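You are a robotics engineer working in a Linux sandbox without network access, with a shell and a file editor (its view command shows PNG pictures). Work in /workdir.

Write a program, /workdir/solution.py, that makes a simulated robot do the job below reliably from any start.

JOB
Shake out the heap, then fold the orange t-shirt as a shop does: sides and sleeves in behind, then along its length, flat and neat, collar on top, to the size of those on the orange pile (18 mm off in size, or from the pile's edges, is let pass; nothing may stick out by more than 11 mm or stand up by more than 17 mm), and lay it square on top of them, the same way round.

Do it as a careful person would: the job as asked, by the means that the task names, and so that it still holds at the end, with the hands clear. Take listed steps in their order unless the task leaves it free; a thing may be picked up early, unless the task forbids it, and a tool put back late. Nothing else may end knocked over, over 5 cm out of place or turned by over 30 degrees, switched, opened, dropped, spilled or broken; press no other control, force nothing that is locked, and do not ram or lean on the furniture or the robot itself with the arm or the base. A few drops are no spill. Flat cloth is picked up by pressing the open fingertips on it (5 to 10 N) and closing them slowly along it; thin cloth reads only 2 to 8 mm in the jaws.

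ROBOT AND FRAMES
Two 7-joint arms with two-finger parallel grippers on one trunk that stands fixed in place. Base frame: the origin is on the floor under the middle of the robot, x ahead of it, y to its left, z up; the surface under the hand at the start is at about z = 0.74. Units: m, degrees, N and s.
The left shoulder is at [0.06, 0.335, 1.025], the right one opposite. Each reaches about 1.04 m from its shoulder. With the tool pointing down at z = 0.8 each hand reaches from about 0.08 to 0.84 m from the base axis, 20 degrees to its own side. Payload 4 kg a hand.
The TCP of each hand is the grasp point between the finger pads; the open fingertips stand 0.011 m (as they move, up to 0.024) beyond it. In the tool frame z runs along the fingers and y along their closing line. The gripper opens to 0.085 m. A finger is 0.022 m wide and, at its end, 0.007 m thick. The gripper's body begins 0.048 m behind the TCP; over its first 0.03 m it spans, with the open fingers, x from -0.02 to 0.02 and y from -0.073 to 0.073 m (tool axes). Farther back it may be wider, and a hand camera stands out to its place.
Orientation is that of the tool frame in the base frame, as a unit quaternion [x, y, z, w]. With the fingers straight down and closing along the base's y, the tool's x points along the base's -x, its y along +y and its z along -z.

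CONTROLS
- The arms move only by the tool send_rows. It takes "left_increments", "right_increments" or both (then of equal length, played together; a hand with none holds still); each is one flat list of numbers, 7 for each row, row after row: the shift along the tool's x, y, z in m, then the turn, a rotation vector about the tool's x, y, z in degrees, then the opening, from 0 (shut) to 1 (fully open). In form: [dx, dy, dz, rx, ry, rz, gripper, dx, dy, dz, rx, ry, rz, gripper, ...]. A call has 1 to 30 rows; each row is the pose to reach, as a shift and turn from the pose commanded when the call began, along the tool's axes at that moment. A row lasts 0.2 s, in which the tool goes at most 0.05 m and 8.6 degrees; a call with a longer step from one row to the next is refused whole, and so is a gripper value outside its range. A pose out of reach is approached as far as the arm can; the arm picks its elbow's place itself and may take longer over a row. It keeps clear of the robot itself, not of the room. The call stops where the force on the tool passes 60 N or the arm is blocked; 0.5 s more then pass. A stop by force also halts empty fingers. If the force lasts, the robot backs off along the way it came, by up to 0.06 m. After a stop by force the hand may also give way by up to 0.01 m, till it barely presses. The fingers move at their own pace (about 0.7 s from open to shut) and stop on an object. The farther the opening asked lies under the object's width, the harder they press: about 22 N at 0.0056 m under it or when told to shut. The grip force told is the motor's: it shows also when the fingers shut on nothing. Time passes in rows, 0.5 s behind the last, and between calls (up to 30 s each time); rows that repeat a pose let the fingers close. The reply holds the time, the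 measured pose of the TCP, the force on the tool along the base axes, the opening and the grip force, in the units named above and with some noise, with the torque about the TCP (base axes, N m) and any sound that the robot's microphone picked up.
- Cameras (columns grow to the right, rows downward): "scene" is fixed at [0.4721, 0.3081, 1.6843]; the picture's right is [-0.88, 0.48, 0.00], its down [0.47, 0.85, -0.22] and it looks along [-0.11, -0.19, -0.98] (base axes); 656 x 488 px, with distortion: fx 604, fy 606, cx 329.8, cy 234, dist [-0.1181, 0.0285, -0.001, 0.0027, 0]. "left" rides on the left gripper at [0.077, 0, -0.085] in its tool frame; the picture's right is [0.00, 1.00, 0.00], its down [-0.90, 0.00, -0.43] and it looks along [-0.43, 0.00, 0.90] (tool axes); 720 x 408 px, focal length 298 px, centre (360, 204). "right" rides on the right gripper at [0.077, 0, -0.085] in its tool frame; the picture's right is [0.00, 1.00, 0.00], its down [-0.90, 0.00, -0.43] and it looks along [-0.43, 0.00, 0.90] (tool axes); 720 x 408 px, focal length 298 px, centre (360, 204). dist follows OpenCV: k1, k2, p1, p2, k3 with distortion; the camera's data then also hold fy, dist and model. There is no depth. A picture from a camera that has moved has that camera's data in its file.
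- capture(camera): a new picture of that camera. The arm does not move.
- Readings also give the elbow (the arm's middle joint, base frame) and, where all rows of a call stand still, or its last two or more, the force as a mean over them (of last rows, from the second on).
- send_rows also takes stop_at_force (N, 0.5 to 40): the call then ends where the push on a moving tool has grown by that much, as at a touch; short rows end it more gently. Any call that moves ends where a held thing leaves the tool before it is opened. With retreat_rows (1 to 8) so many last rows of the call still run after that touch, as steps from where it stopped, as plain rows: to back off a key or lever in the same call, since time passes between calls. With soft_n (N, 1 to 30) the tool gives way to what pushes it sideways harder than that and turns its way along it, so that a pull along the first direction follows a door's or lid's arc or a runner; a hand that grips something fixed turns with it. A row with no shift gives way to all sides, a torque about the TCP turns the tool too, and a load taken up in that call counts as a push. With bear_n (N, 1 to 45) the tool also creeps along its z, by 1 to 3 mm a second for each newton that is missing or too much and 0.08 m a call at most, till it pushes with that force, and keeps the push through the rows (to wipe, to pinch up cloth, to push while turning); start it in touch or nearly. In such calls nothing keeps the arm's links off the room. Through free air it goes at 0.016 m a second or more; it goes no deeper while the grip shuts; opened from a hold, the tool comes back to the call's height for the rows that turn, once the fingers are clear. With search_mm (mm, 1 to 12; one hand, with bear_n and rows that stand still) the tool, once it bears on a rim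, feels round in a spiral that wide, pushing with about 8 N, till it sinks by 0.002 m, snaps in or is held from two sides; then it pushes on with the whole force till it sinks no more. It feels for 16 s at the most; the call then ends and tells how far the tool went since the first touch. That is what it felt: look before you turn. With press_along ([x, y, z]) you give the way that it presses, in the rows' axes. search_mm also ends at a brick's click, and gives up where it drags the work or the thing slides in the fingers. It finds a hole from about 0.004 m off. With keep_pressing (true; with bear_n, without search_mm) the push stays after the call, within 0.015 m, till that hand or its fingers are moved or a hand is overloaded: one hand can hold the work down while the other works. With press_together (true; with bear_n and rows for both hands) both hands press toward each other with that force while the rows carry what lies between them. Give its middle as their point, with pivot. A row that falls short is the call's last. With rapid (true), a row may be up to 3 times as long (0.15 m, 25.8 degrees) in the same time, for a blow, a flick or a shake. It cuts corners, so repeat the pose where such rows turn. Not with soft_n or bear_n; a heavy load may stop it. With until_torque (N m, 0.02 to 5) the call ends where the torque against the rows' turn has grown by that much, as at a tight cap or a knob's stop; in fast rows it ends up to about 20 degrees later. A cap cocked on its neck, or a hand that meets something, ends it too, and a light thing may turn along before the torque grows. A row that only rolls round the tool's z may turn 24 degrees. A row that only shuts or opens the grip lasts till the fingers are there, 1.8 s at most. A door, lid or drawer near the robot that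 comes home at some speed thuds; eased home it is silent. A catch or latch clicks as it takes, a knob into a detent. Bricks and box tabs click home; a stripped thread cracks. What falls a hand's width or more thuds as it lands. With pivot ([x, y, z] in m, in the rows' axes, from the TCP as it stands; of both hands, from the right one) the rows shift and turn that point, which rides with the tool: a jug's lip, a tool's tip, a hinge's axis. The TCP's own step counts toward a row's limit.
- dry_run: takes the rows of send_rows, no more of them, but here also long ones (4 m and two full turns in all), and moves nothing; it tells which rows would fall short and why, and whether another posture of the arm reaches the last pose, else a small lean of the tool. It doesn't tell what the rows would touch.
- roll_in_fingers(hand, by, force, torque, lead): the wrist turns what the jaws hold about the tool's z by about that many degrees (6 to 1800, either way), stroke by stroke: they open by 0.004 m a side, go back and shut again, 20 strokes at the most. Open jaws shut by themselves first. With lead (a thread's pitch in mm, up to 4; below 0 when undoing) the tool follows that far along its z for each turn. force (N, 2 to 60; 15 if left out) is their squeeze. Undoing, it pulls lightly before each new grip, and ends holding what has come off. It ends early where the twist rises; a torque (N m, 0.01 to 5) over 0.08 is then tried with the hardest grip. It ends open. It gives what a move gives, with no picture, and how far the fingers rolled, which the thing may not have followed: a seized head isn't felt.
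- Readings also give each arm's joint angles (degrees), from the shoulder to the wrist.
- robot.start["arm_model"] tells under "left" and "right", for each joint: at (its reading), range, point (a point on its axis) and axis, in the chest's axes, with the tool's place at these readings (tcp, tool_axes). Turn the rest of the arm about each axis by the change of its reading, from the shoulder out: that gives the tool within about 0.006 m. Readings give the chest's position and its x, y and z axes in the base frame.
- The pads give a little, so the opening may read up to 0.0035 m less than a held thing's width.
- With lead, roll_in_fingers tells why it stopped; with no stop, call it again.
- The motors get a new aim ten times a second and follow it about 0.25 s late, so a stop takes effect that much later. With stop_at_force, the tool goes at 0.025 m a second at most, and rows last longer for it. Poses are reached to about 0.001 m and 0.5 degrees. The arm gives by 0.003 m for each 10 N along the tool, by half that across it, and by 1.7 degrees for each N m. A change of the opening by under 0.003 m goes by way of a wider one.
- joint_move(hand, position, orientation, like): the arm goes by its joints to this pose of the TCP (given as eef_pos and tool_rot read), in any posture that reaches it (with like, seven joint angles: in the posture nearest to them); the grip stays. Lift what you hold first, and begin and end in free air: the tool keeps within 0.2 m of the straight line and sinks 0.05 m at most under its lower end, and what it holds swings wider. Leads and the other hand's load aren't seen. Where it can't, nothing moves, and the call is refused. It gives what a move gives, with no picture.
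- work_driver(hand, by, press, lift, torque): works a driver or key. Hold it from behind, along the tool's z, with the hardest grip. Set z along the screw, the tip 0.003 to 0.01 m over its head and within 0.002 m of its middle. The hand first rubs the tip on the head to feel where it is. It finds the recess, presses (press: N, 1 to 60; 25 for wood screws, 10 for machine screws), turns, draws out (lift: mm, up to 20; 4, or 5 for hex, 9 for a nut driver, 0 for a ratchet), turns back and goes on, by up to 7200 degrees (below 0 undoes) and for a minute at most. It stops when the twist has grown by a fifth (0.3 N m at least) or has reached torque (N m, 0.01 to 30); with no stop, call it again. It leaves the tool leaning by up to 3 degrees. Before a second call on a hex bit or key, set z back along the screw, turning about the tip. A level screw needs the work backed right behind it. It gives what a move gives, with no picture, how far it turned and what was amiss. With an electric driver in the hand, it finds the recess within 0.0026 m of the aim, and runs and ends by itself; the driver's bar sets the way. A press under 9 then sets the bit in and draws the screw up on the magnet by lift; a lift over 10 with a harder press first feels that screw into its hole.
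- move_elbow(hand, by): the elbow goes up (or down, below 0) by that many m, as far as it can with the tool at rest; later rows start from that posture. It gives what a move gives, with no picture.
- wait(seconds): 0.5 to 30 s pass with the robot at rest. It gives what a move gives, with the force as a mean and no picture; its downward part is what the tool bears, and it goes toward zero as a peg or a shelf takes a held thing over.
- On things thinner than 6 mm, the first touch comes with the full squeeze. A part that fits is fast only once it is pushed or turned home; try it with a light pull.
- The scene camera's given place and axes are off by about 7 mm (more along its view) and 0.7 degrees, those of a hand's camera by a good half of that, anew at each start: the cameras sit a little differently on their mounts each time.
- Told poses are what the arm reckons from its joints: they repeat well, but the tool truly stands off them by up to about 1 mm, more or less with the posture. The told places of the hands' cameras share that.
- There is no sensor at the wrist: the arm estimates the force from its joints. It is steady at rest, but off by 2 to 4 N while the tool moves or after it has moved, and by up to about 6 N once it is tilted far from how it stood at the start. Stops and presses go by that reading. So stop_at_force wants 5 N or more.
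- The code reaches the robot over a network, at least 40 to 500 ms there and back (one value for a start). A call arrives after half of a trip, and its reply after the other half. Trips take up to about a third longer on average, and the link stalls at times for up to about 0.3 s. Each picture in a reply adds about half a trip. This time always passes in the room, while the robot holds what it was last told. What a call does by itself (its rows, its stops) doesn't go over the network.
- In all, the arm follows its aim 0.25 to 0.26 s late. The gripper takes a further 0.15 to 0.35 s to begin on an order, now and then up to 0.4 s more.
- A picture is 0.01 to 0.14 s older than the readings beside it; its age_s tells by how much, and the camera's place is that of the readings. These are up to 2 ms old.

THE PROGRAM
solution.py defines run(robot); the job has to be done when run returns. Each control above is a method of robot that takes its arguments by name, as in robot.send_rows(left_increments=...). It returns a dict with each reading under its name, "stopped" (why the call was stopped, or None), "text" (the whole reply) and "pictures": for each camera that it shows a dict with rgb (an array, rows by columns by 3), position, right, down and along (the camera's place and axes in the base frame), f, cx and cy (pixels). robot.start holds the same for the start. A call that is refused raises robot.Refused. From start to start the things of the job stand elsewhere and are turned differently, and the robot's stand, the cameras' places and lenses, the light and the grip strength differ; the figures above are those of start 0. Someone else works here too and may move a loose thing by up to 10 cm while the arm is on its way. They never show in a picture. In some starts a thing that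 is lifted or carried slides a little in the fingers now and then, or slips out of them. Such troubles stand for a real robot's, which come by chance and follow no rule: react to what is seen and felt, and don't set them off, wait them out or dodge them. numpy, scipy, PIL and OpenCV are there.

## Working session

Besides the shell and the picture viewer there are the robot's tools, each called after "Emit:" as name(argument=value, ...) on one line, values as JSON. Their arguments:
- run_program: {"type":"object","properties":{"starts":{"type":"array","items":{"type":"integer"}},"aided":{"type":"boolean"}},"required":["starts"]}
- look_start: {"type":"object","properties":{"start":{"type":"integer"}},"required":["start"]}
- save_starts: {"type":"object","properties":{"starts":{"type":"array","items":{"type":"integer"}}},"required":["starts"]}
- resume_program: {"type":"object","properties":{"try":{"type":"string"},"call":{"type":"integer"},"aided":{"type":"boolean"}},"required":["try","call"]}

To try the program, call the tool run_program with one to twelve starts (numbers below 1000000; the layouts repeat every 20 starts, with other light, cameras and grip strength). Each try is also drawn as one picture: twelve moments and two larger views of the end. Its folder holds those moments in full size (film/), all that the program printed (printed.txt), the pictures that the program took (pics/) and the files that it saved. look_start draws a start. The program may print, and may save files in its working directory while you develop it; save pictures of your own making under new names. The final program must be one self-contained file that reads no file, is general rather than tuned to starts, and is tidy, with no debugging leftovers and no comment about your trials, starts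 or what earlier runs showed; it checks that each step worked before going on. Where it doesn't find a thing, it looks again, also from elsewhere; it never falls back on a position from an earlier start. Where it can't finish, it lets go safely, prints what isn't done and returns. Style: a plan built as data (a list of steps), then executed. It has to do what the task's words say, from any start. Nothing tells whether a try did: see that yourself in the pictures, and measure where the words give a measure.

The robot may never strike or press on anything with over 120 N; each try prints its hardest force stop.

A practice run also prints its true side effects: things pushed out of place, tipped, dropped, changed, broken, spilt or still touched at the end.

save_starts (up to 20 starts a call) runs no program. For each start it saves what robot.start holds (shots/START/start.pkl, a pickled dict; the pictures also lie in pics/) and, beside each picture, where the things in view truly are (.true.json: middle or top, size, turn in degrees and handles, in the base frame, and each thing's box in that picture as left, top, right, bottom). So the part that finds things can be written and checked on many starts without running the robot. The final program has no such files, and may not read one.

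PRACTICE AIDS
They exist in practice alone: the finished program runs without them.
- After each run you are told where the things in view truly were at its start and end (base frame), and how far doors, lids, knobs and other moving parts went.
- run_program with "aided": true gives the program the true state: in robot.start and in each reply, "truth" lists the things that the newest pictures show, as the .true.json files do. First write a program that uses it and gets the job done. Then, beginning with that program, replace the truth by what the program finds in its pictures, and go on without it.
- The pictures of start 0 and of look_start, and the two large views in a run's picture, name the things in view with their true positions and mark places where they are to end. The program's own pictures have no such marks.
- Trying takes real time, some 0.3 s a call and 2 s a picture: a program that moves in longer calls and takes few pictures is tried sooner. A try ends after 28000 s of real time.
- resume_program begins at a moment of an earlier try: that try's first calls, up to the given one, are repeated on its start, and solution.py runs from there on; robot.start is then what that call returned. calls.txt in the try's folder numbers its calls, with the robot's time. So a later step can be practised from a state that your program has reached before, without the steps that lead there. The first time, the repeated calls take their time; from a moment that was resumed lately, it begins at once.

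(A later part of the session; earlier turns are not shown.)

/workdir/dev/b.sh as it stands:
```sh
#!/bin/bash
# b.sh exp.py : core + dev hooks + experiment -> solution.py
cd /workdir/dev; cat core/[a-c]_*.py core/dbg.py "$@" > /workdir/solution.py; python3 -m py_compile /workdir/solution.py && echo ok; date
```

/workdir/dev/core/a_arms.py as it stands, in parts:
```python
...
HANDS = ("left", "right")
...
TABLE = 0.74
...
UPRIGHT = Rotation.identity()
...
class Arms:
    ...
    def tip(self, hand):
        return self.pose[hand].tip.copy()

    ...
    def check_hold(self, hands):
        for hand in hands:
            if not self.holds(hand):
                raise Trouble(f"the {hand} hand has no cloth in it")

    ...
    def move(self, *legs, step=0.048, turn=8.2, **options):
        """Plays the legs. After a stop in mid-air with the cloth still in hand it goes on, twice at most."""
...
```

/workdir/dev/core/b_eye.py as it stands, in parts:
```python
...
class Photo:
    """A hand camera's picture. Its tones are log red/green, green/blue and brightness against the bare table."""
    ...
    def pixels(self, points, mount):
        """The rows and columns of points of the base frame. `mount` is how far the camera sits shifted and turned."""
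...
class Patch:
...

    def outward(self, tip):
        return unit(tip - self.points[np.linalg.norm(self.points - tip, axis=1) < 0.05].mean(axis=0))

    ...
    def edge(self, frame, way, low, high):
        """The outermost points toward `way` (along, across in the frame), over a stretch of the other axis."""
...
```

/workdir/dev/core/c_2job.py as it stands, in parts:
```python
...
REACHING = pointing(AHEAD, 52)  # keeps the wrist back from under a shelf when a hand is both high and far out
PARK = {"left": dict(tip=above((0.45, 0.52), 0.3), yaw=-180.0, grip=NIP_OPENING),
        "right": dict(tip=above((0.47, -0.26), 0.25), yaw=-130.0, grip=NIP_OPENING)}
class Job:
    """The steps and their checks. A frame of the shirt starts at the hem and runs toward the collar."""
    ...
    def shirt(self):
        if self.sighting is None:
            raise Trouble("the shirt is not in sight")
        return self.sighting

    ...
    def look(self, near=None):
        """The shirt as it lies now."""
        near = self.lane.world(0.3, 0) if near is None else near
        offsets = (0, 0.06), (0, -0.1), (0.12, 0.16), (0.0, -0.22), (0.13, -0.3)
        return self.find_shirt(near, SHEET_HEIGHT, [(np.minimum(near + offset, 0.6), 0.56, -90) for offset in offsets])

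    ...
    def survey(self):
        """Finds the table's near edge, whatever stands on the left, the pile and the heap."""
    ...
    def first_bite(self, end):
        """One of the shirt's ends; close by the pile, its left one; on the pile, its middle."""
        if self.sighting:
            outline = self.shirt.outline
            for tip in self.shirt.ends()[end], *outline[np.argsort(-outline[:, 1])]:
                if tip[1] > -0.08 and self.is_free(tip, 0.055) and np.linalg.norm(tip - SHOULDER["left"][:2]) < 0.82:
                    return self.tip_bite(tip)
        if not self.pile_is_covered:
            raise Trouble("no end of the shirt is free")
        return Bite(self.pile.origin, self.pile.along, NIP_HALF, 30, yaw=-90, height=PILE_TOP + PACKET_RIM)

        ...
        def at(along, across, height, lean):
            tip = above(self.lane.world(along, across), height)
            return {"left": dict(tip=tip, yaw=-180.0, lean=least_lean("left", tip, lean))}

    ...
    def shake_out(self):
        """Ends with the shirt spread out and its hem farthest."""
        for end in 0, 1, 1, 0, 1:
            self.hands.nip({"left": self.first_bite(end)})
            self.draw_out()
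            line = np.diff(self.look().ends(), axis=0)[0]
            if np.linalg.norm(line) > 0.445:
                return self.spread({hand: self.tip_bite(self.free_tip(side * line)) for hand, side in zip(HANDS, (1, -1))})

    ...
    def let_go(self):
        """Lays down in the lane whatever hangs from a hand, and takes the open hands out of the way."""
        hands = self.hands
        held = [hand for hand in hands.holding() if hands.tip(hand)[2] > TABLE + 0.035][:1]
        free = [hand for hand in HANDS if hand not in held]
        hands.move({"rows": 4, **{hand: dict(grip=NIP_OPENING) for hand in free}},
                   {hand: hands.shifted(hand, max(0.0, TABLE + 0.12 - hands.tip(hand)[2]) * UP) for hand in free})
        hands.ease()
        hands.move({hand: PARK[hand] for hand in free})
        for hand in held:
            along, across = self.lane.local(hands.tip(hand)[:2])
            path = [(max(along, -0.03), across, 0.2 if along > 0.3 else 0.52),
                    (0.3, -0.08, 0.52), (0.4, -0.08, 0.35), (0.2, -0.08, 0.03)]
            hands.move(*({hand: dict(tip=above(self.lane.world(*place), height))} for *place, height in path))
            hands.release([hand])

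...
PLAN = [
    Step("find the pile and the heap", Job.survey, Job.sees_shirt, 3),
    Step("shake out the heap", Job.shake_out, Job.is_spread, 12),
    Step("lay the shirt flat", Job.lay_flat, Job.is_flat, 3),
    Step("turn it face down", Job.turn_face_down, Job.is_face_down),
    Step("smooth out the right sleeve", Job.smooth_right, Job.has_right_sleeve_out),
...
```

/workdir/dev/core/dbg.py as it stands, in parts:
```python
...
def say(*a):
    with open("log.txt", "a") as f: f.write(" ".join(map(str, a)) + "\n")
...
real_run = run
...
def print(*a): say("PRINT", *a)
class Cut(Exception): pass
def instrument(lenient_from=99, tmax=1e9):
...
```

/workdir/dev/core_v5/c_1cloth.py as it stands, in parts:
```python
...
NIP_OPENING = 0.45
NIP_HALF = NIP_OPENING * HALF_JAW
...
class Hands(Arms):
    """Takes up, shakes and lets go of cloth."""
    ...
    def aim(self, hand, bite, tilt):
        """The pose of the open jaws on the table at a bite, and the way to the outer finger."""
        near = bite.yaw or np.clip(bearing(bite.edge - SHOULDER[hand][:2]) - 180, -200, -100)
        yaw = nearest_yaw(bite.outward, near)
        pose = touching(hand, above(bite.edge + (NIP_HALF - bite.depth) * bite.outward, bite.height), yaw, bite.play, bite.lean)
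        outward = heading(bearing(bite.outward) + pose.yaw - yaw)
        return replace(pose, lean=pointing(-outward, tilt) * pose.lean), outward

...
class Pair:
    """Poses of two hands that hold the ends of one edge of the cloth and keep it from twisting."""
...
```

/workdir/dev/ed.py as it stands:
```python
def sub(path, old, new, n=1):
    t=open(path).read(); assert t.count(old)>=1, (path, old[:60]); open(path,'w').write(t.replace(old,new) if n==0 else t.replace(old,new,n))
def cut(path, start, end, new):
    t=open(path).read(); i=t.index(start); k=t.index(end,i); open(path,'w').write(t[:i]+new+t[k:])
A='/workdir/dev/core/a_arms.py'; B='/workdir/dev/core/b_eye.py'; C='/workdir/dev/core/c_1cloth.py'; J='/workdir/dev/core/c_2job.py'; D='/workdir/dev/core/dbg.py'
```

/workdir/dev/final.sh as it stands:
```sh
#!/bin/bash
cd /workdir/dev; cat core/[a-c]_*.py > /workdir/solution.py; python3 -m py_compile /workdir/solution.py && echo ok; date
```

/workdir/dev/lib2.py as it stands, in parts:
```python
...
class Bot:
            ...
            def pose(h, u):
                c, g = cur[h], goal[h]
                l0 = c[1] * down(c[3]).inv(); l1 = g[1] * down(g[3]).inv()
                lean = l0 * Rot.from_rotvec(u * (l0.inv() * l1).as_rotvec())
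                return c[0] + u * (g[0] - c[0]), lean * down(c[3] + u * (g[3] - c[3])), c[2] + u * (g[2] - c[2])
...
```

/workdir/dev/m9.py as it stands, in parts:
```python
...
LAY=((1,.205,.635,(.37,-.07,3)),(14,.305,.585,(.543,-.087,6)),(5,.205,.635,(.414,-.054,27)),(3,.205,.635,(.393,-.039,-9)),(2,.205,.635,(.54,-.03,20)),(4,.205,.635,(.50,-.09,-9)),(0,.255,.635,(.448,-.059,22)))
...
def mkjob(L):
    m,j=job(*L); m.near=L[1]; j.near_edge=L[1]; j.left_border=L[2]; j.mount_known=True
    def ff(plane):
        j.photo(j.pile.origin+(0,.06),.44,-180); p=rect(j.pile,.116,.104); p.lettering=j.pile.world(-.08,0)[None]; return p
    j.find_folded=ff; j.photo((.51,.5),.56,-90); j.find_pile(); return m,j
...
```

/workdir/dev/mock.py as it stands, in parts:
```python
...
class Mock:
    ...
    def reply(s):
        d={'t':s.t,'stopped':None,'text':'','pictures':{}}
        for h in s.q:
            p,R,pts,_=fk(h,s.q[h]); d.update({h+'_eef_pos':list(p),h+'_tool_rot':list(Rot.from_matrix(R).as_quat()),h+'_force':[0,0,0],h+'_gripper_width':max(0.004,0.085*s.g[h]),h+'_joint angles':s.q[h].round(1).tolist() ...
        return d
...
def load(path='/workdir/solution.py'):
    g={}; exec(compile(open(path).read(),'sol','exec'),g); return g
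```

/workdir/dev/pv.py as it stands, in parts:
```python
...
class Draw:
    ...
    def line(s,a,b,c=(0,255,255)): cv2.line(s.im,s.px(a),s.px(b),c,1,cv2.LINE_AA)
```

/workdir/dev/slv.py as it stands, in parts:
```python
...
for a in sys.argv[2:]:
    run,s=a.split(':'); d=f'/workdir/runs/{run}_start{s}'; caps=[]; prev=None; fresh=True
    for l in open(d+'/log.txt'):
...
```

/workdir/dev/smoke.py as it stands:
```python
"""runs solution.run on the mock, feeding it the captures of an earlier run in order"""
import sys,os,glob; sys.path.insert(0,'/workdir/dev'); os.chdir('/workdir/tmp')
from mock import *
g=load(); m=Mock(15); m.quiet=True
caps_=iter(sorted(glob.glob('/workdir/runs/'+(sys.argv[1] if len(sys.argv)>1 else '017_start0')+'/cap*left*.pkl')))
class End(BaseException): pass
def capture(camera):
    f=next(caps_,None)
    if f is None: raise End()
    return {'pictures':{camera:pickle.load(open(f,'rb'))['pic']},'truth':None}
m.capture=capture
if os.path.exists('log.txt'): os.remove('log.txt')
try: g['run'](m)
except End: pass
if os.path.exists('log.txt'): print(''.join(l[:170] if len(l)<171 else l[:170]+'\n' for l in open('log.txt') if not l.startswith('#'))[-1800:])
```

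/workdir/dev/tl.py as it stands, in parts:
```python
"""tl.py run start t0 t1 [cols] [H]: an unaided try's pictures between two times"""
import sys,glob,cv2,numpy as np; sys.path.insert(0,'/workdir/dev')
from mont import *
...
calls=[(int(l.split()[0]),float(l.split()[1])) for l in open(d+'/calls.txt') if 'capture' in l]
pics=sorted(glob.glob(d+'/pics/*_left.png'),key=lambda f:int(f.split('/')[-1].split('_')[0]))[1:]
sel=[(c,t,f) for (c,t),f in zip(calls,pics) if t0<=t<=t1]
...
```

View /workdir/tmp/b.jpg

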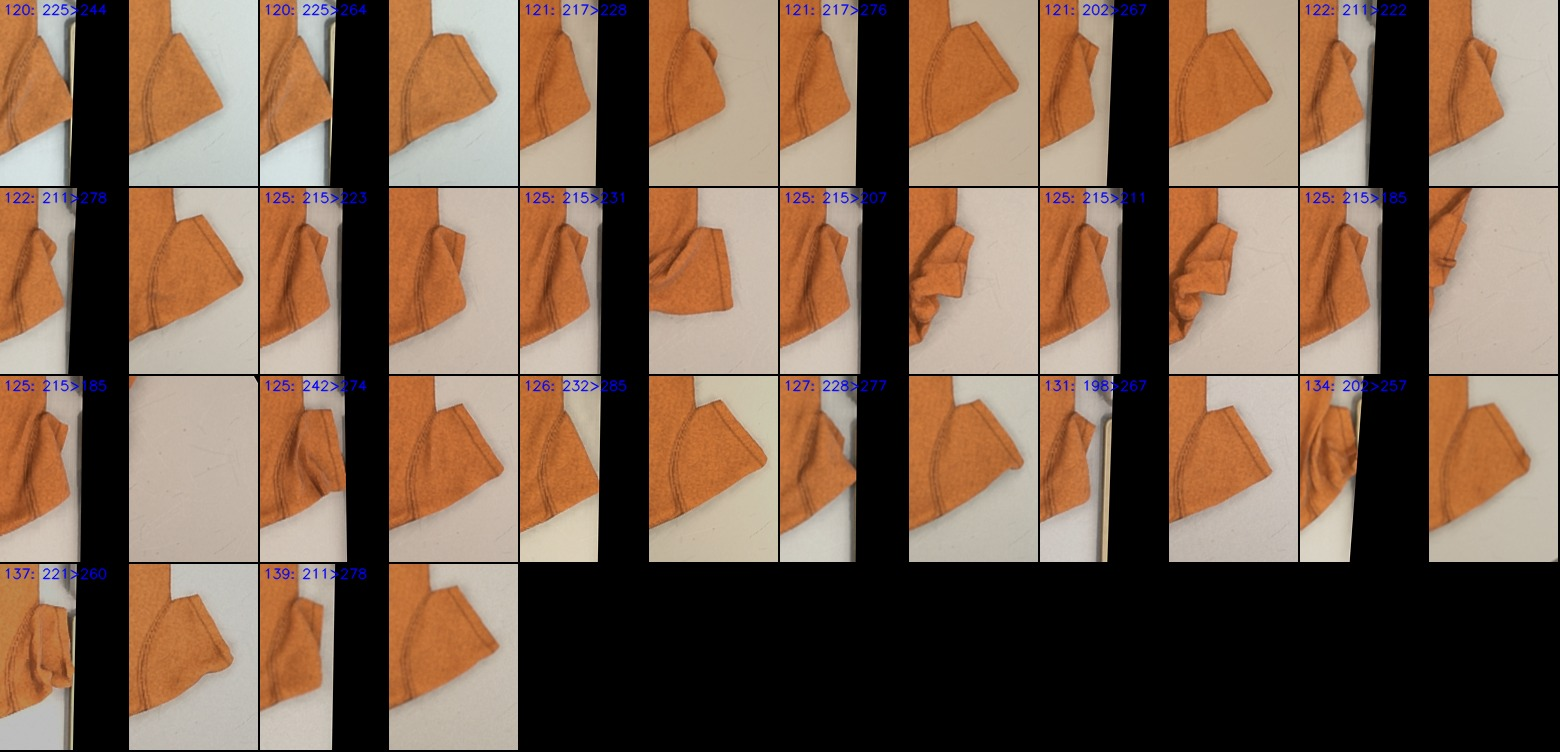

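View /workdir/tmp/a.jpg

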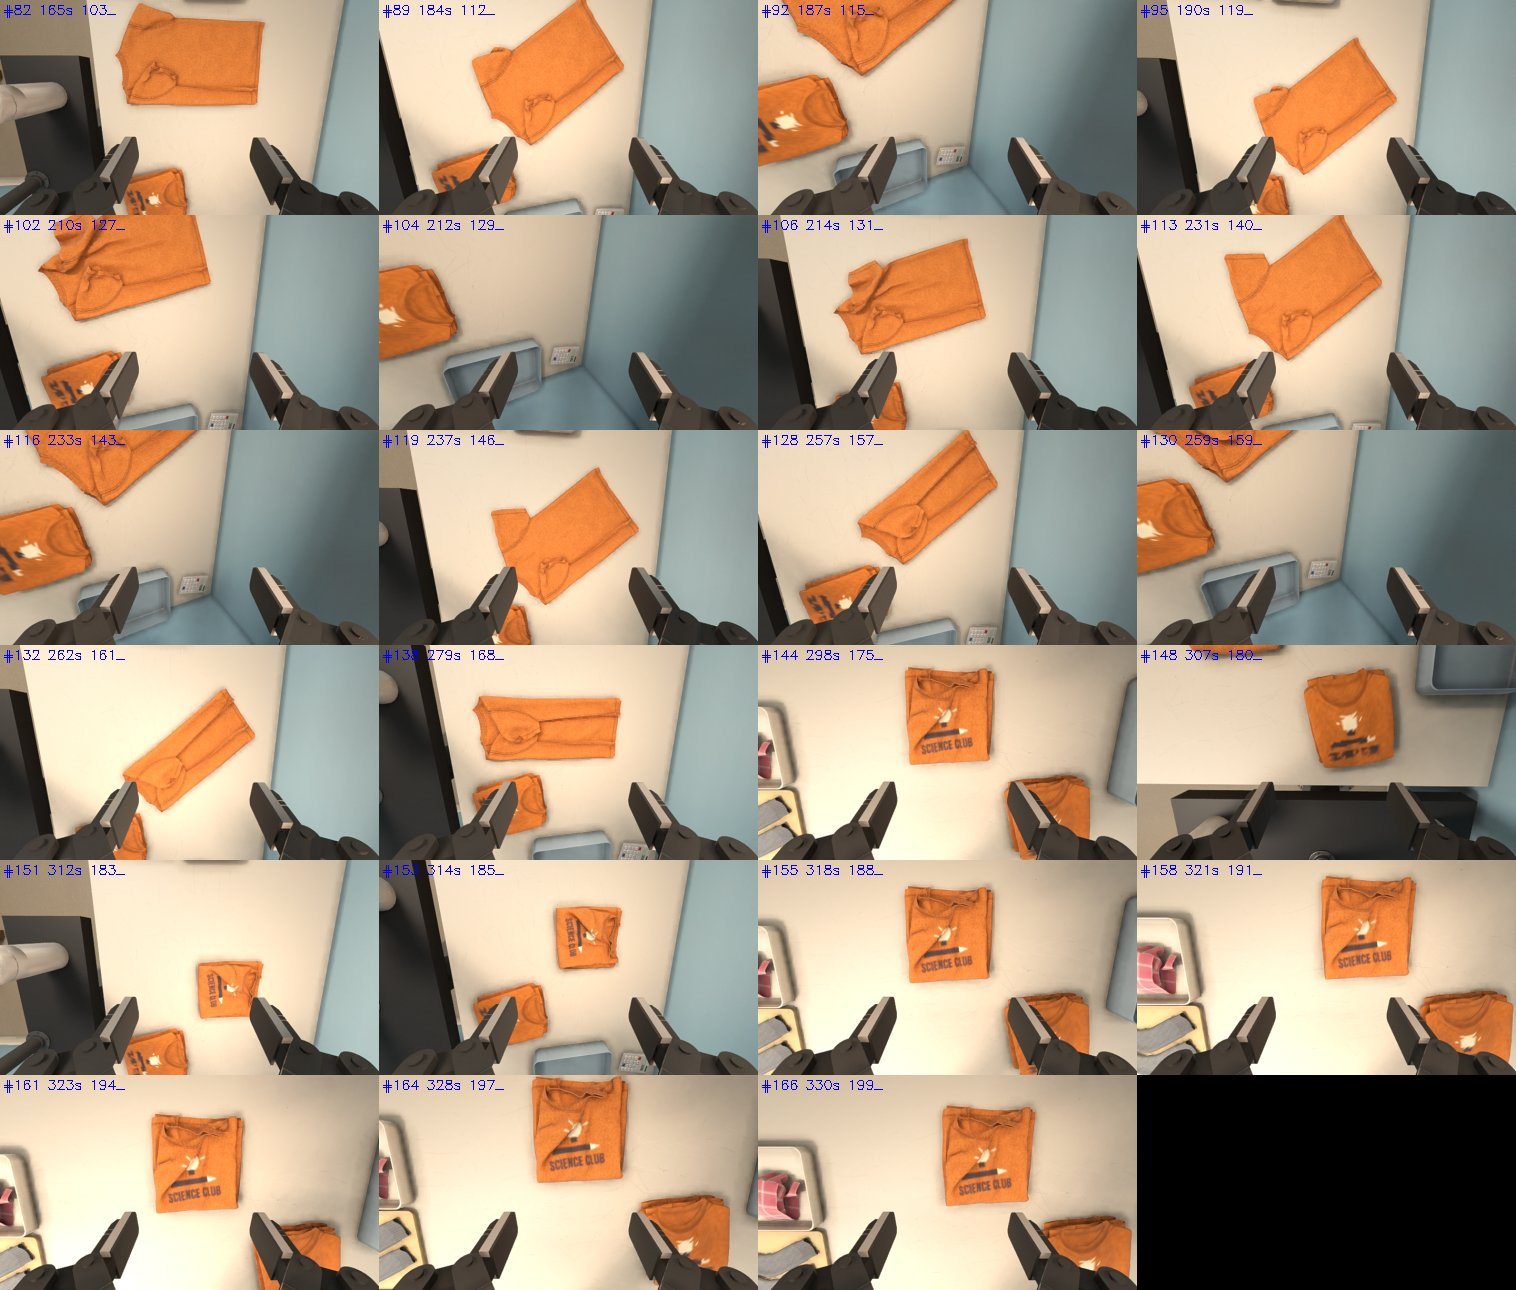

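```bash
cd /workdir/dev; cat > fb.py <<'E'
import sys,glob,cv2; sys.path.insert(0,'/workdir/dev')
from mock import *; from mont import load as lp
g=load(); globals().update({k:v for k,v in g.items() if not k.startswith('__')})
ims=[]
for a in sys.argv[1:]:
    run,s=a.split(':'); d=f'/workdir/runs/{run}_start{s}'
    pics=iter(sorted(glob.glob(d+'/pics/*_left.png'),key=lambda f:int(f.split('/')[-1].split('_')[0]))[1:])
    m=Mock(int(s)%20); m.quiet=True; last=[None]
    def capture(camera): last[0]=lp(next(pics)); return {'pictures':{camera:last[0]}}
    m.capture=capture; j=Job(m); j.survey(); ph=Photo(last[0]); c=j.shirt.points.mean(axis=0)
    X,Y=np.meshgrid(np.arange(.14,-.14,-.001),np.arange(.14,-.14,-.001),indexing='ij'); P=np.dstack([X+c[0],Y+c[1],0*X+.75])
    r,cc=(x.astype(np.float32) for x in ph.pixels(P,np.zeros(6))); im=cv2.remap(ph.camera['rgb'],cc,r,cv2.INTER_CUBIC)[...,::-1].copy()
    px=lambda p:(int(140-1000*(p[1]-c[1])),int(140-1000*(p[0]-c[0])))
    for e,col in ((0,(255,0,0)),(1,(0,160,0))):
        b=j.first_bite(e); pose,out=j.hands.aim('left',b,0); cv2.line(im,px(pose.tip[:2]-NIP_HALF*out),px(pose.tip[:2]+NIP_HALF*out),col,2)
        if e==0: print(a,'edge',b.edge.round(3),'out',b.outward.round(2),'tip',pose.tip.round(4),'yaw',round(pose.yaw),'outw',out.round(4))
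    cv2.putText(im,s,(3,16),0,.6,(255,0,0),2); ims.append(im)
while len(ims)%6: ims.append(0*ims[0])
cv2.imwrite('/workdir/tmp/a.jpg',np.vstack([np.hstack(ims[i:i+6]) for i in range(0,len(ims),6)]))
E
python3 fb.py 069:130 069:136 069:131 069:137 069:139 069:120 069:134 069:121 069:122 069:125 069:126 069:127
```

```text
069:130 edge [0.492 0.212] out [ 0.3  -0.95] tip [0.4875 0.2262 0.74  ] yaw -162 outw [ 0.3035 -0.9528]
069:136 edge [0.498 0.212] out [ 0.3  -0.95] tip [0.4935 0.2262 0.74  ] yaw -163 outw [ 0.2997 -0.954 ]
069:131 edge [0.496 0.206] out [ 0.29 -0.96] tip [0.4917 0.2202 0.74  ] yaw -163 outw [ 0.2883 -0.9575]
069:137 edge [0.494 0.21 ] out [ 0.33 -0.95] tip [0.4892 0.2241 0.74  ] yaw -161 outw [ 0.3251 -0.9457]
069:139 edge [0.5   0.212] out [ 0.31 -0.95] tip [0.4954 0.2261 0.74  ] yaw -162 outw [ 0.3098 -0.9508]
069:120 edge [0.54  0.206] out [ 0.3  -0.95] tip [0.5356 0.2202 0.74  ] yaw -163 outw [ 0.2984 -0.9544]
069:134 edge [0.59  0.156] out [ 0.3  -0.95] tip [0.5856 0.1702 0.74  ] yaw -163 outw [ 0.2986 -0.9544]
069:121 edge [0.478 0.21 ] out [ 0.2  -0.98] tip [0.475  0.2246 0.74  ] yaw -168 outw [ 0.2022 -0.9793]
069:122 edge [0.47  0.206] out [ 0.23 -0.97] tip [0.4666 0.2205 0.74  ] yaw -167 outw [ 0.2305 -0.9731]
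069:125 edge [0.472 0.21 ] out [ 0.22 -0.97] tip [0.4687 0.2245 0.74  ] yaw -167 outw [ 0.2249 -0.9744]
069:126 edge [0.474 0.216] out [ 0.2  -0.98] tip [0.471  0.2306 0.74  ] yaw -168 outw [ 0.2019 -0.9794]
069:127 edge [0.468 0.214] out [ 0.19 -0.98] tip [0.4652 0.2286 0.74  ] yaw -169 outw [ 0.1888 -0.982 ]
```

View /workdir/tmp/a.jpg

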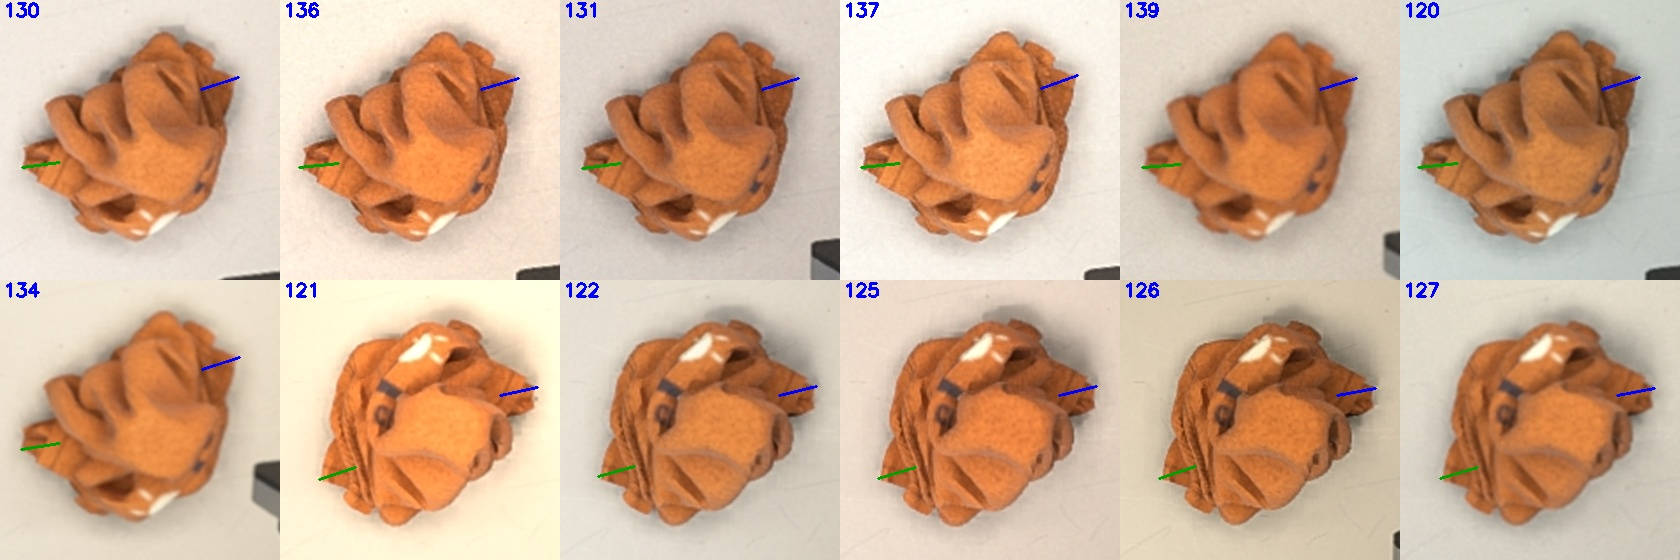

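```bash
cd /workdir/dev; cp -r core core_v6; cat > /tmp/e.py <<'E'
import sys; sys.path.insert(0,'/workdir/dev')
from ed import *
sub(J,'''        """One of the shirt's ends; close by the pile, its left one; on the pile, its middle."""
        if self.sighting:
            outline = self.shirt.outline
            for tip in self.shirt.ends()[end], *outline[np.argsort(-outline[:, 1])]:
''','''        """The shirt's slimmer, left or right end; close by the pile, its leftmost point; on the pile, its middle."""
        if self.sighting:
            outline, (right, left) = self.shirt.outline, self.shirt.ends()
            ends = {"right": right, "left": left, "slimmer": min(right, left, key=self.shirt.bulk_at)}
            for tip in ends[end], *outline[np.argsort(-outline[:, 1])]:
''')
sub(J,'''        for end in 0, 1, 1, 0, 1:
''','''        for end in "slimmer", "left", "left", "right", "left":
''')
sub(B,'''    def outward(self, tip):
''','''    def bulk_at(self, tip):
        return np.sum(np.linalg.norm(self.points - tip, axis=1) < 0.06)

    def outward(self, tip):
''')
sub(J,'''        """Lays down in the lane whatever hangs from a hand, and takes the open hands out of the way."""
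''','''        """Takes the open hands out of the way. What hangs from a hand is lifted clear and laid down in the lane."""
''')
sub(J,'''            path = [(max(along, -0.03), across, 0.2 if along > 0.3 else 0.52),
                    (0.3, -0.08, 0.52), (0.4, -0.08, 0.35), (0.2, -0.08, 0.03)]
''','''            clear = 0.62 if along < 0.4 else max(0.2, hands.tip(hand)[2] - TABLE)
            path = (max(along, -0.03), across, clear), (0.3, -0.08, 0.62), (0.4, -0.08, 0.35), (0.2, -0.08, 0.03)
''')
E
python3 /tmp/e.py; sh final.sh; cat > /tmp/t2.py <<'E'
import sys,glob; sys.path.insert(0,'/workdir/dev')
from mock import *; from mont import load as lp
g=load(); globals().update({k:v for k,v in g.items() if not k.startswith('__')})
for d in sorted(glob.glob('/workdir/runs/069_start*')+glob.glob('/workdir/runs/055_start*')):
    s=d.split('start')[-1]
    pics=iter(sorted(glob.glob(d+'/pics/*_left.png'),key=lambda f:int(f.split('/')[-1].split('_')[0]))[1:])
    m=Mock(int(s)%20); m.quiet=True
    m.capture=lambda camera: {'pictures':{camera:lp(next(pics))}}
    j=Job(m); j.survey(); print(s,[int(j.shirt.bulk_at(t)) for t in j.shirt.ends()],j.first_bite('slimmer').edge.round(3),end=' | ')
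E
python3 /tmp/t2.py; cat > m15.py <<'E'
exec(open("/workdir/dev/m9.py").read().split("\nif __name__")[0])
for L in LAY[:3]+LAY[-1:]:
  for hand in HANDS:
    for al,h,span in ((.36,.5,.54),(.36,.5,.3),(.53,.45,.5),(.17,.06,.42),(-.08,.22,.34),(.5,.04,.34),(.39,.1,.34)):
        m,j=mkjob(L); H=j.hands; H.move(PARK)
        for x in HANDS: H.move({x:dict(yaw=-180.)})
        H.move({x:dict(grip=0.) for x in HANDS}); p=Pair(H,span); p.yaw={x:-180. for x in HANDS}; m.quiet=True
        H.move(p.at(j.lane,.3,.4),p.at(j.lane,al,h,REACHING if al>.5 and h>.3 else UPRIGHT)); m.quiet=False
        H.holding=lambda:[hand]
        import io,contextlib; b=io.StringIO()
        with contextlib.redirect_stdout(b):
            try: j.let_go()
            except Trouble as e: print('TROUBLE',e)
        t=[l for l in b.getvalue().splitlines() if 'shelf' in l or 'arms' in l or 'TROUBLE' in l or 'short' in l]
        if t: print(L[0],hand,al,h,span,t)
E
echo; timeout 300 python3 m15.py | cut -c1-260
```

```text
ok
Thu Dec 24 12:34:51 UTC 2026
100 [989, 789] [0.454 0.418] | 101 [812, 941] [0.476 0.208] | 103 [837, 924] [0.47 0.21] | 104 [820, 944] [0.476 0.21 ] | 105 [820, 921] [0.478 0.212] | 108 [846, 958] [0.468 0.212] | 109 [957, 796] [0.406 0.424] | 112 [839, 949] [0.476 0.204] | 113 [837, 940] [0.522 0.214] | 114 [952, 762] [0.508 0.374] | 115 [946, 787] [0.408 0.416] | 118 [812, 949] [0.472 0.212] | 120 [976, 754] [0.452 0.418] | 121 [807, 951] [0.478 0.21 ] | 122 [833, 941] [0.47  0.206] | 125 [825, 951] [0.472 0.21 ] | 126 [825, 924] [0.474 0.216] | 127 [831, 934] [0.468 0.214] | 130 [954, 776] [0.404 0.42 ] | 131 [956, 787] [0.408 0.414] | 134 [958, 782] [0.5   0.366] | 136 [966, 746] [0.41  0.422] | 137 [966, 791] [0.404 0.418] | 139 [962, 777] [0.412 0.418] | 
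call 3  {'left j2': (-0.536,)}
1 left 0.36 0.5 0.54 ["call 10 let_go {'shelf': (0.037, 'fore', 'l', (0.6, 0.25, 1.11))}"]
call 3  {'left j2': (-0.536,)}
1 left 0.36 0.5 0.3 ["call 10 let_go {'shelf': (0.037, 'fore', 'l', (0.6, 0.25, 1.11))}"]
call 3  {'left j2': (-0.536,)}
1 left 0.53 0.45 0.5 ["call 8 let_go {'shelf': (0.03, 'cam', 'r', (0.72, 0.08, 1.2))}", "call 10 let_go {'shelf': (-0.022, 'mod', 'l', (0.72, 0.58, 1.21))}"]
call 3  {'left j2': (-0.536,)}
1 left 0.17 0.06 0.42 ["call 10 let_go {'shelf': (0.037, 'fore', 'l', (0.6, 0.25, 1.11))}"]
call 3  {'left j2': (-0.536,)}
1 left -0.08 0.22 0.34 ["call 10 let_go {'left j3': (-70.955,), 'shelf': (0.037, 'fore', 'l', (0.6, 0.25, 1.11))}"]
call 3  {'left j2': (-0.536,)}
1 left 0.5 0.04 0.34 ["call 10 let_go {'shelf': (0.027, 'fore', 'l', (0.67, 0.46, 1.03))}"]
call 3  {'left j2': (-0.536,)}
1 left 0.39 0.1 0.34 ["call 10 let_go {'shelf': (0.037, 'fore', 'l', (0.6, 0.25, 1.11))}"]
call 3  {'left j2': (-0.536,)}
call 3  {'left j2': (-0.536,)}
call 3  {'left j2': (-0.536,)}
1 right 0.53 0.45 0.5 ["call 8 let_go {'shelf': (0.03, 'cam', 'l', (0.72, 0.58, 1.2))}", "call 10 let_go {'shelf': (-0.017, 'mod', 'r', (0.72, 0.08, 1.21))}"]
call 3  {'left j2': (-0.536,)}
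call 3  {'left j2': (-0.536,)}
call 3  {'left j2': (-0.536,)}
call 3  {'left j2': (-0.536,)}
14 left 0.53 0.45 0.5 ["call 10 let_go {'shelf': (0.004, 'cam', 'l', (0.77, 0.49, 1.24))}"]
14 right 0.53 0.45 0.5 ["call 8 let_go {'shelf': (0.03, 'cam', 'l', (0.82, 0.56, 1.2))}", "call 10 let_go {'shelf': (0.024, 'cam', 'r', (0.76, 0.09, 1.24))}"]
call 1 photo {'left j2': (-0.161,), 'left j6': (114.27,)}
5 left 0.36 0.5 0.54 ["call 10 let_go {'shelf': (0.037, 'fore', 'l', (0.6, 0.29, 1.11))}"]
call 1 photo {'left j2': (-0.161,), 'left j6': (114.27,)}
5 left 0.36 0.5 0.3 ["call 10 let_go {'shelf': (0.037, 'fore', 'l', (0.6, 0.29, 1.11))}"]
call 1 photo {'left j2': (-0.161,), 'left j6': (114.27,)}
5 left 0.53 0.45 0.5 ["call 8 let_go {'shelf': (0.037, 'cam', 'r', (0.72, 0.12, 1.2))}", "call 10 let_go {'shelf': (-0.022, 'mod', 'l', (0.72, 0.61, 1.21))}"]
call 1 photo {'left j2': (-0.161,), 'left j6': (114.27,)}
5 left 0.17 0.06 0.42 ["call 10 let_go {'shelf': (0.037, 'fore', 'l', (0.6, 0.29, 1.11))}"]
call 1 photo {'left j2': (-0.161,), 'left j6': (114.27,)}
5 left -0.08 0.22 0.34 ["call 10 let_go {'shelf': (0.037, 'fore', 'l', (0.6, 0.29, 1.11))}"]
call 1 photo {'left j2': (-0.161,), 'left j6': (114.27,)}
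5 left 0.5 0.04 0.34 ["call 10 let_go {'shelf': (0.031, 'fore', 'l', (0.67, 0.5, 1.03))}"]
call 1 photo {'left j2': (-0.161,), 'left j6': (114.27,)}
5 left 0.39 0.1 0.34 ["call 10 let_go {'shelf': (0.037, 'fore', 'l', (0.6, 0.29, 1.11))}"]
call 1 photo {'left j2': (-0.161,), 'left j6': (114.27,)}
call 1 photo {'left j2': (-0.161,), 'left j6': (114.27,)}
call 1 photo {'left j2': (-0.161,), 'left j6': (114.27,)}
5 right 0.53 0.45 0.5 ["call 8 let_go {'shelf': (0.03, 'cam', 'l', (0.72, 0.62, 1.2))}", "call 10 let_go {'shelf': (-0.011, 'mod', 'r', (0.72, 0.11, 1.21))}"]
call 1 photo {'left j2': (-0.161,), 'left j6': (114.27,)}
call 1 photo {'left j2': (-0.161,), 'left j6': (114.27,)}
call 1 photo {'left j2': (-0.161,), 'left j6': (114.27,)}
call 1 photo {'left j2': (-0.161,), 'left j6': (114.27,)}
0 left 0.53 0.45 0.5 ["call 10 let_go {'shelf': (-0.012, 'mod', 'l', (0.77, 0.61, 1.21))}"]
0 right 0.53 0.45 0.5 ["call 8 let_go {'shelf': (0.03, 'cam', 'l', (0.77, 0.61, 1.2))}", "call 10 let_go {'shelf': (0.01, 'mod', 'r', (0.77, 0.1, 1.2))}"]
```

```bash
cd /workdir/dev; cat > /tmp/e.py <<'E'
import sys; sys.path.insert(0,'/workdir/dev')
from ed import *
sub(J,'''            clear = 0.62 if along < 0.4 else max(0.2, hands.tip(hand)[2] - TABLE)
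            path = (max(along, -0.03), across, clear), (0.3, -0.08, 0.62), (0.4, -0.08, 0.35), (0.2, -0.08, 0.03)
''','''            far_and_low = along > 0.36 and hands.tip(hand)[2] < TABLE + 0.2
            lifted = (along, across, 0.2) if far_and_low else (np.clip(along, -0.03, 0.36), across, 0.62)
            path = lifted, (0.3, -0.08, 0.62), (0.4, -0.08, 0.35), (0.2, -0.08, 0.03)
''')
E
python3 /tmp/e.py; sh final.sh; timeout 300 python3 m15.py | grep -v "^call" | grep -v "0.037, 'fore'" | cut -c1-220
cat > x24.py <<'E'
def main(robot):
    instrument()
    first = Job.first_bite; state_ = {}
    def fb(j, end):
        b = first(j, end); state_.setdefault("common", b.outward[1] < 0); return b
    Job.first_bite = fb
    taut = Hands.pull_taut
    def pt(h, most):
        span = taut(h, most)
        if state_["common"] and not state_.get("done"):
            state_["done"] = True; say("FAULT"); h.move({"rows": 5, "right": dict(grip=NIP_OPENING)}); h.robot.capture(camera="scene"); h.check_hold(HANDS)
        return span
    Hands.pull_taut = pt
    rel = Hands.release
    def r(h, *a, **k):
        rel(h, *a, **k)
        if state_.get("done") or h.reply["t"] > 125: h.robot.job.look(); h.robot.capture(camera="scene"); raise Cut("end")
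    Hands.release = r
    del PLAN[3:]
    real_run(robot)
E
sh b.sh x24.py; timeout 100 python3 smoke.py 069_start131 | tail -4 | cut -c1-200
```

```text
ok
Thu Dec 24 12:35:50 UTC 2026
1 left 0.53 0.45 0.5 ["call 8 let_go {'shelf': (0.03, 'cam', 'r', (0.72, 0.08, 1.2))}", "call 10 let_go {'shelf': (0.009, 'cam', 'l', (0.66, 0.58, 1.26))}"]
1 left 0.5 0.04 0.34 ["call 10 let_go {'shelf': (0.027, 'fore', 'l', (0.67, 0.46, 1.03))}"]
1 right 0.53 0.45 0.5 ["call 8 let_go {'shelf': (0.03, 'cam', 'l', (0.72, 0.58, 1.2))}", "call 10 let_go {'shelf': (0.011, 'cam', 'r', (0.69, 0.08, 1.23))}"]
14 left 0.53 0.45 0.5 ["call 10 let_go {'shelf': (0.012, 'cam', 'l', (0.79, 0.56, 1.23))}"]
14 right 0.53 0.45 0.5 ["call 8 let_go {'shelf': (0.03, 'cam', 'l', (0.82, 0.56, 1.2))}", "call 10 let_go {'shelf': (0.028, 'cam', 'r', (0.79, 0.06, 1.23))}"]
5 left 0.53 0.45 0.5 ["call 8 let_go {'shelf': (0.037, 'cam', 'r', (0.72, 0.12, 1.2))}", "call 10 let_go {'shelf': (0.009, 'cam', 'l', (0.66, 0.62, 1.26))}"]
5 left 0.5 0.04 0.34 ["call 10 let_go {'shelf': (0.031, 'fore', 'l', (0.67, 0.5, 1.03))}"]
5 right 0.53 0.45 0.5 ["call 8 let_go {'shelf': (0.03, 'cam', 'l', (0.72, 0.62, 1.2))}", "call 10 let_go {'shelf': (0.016, 'cam', 'r', (0.69, 0.12, 1.23))}"]
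0 left 0.53 0.45 0.5 ["call 10 let_go {'shelf': (0.011, 'cam', 'l', (0.74, 0.61, 1.23))}"]
0 right 0.53 0.45 0.5 ["call 8 let_go {'shelf': (0.03, 'cam', 'l', (0.77, 0.61, 1.2))}", "call 10 let_go {'shelf': (0.026, 'cam', 'r', (0.74, 0.11, 1.23))}"]
ok
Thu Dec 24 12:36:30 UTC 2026
  File "sol", line 1359, in r
Cut: end
```

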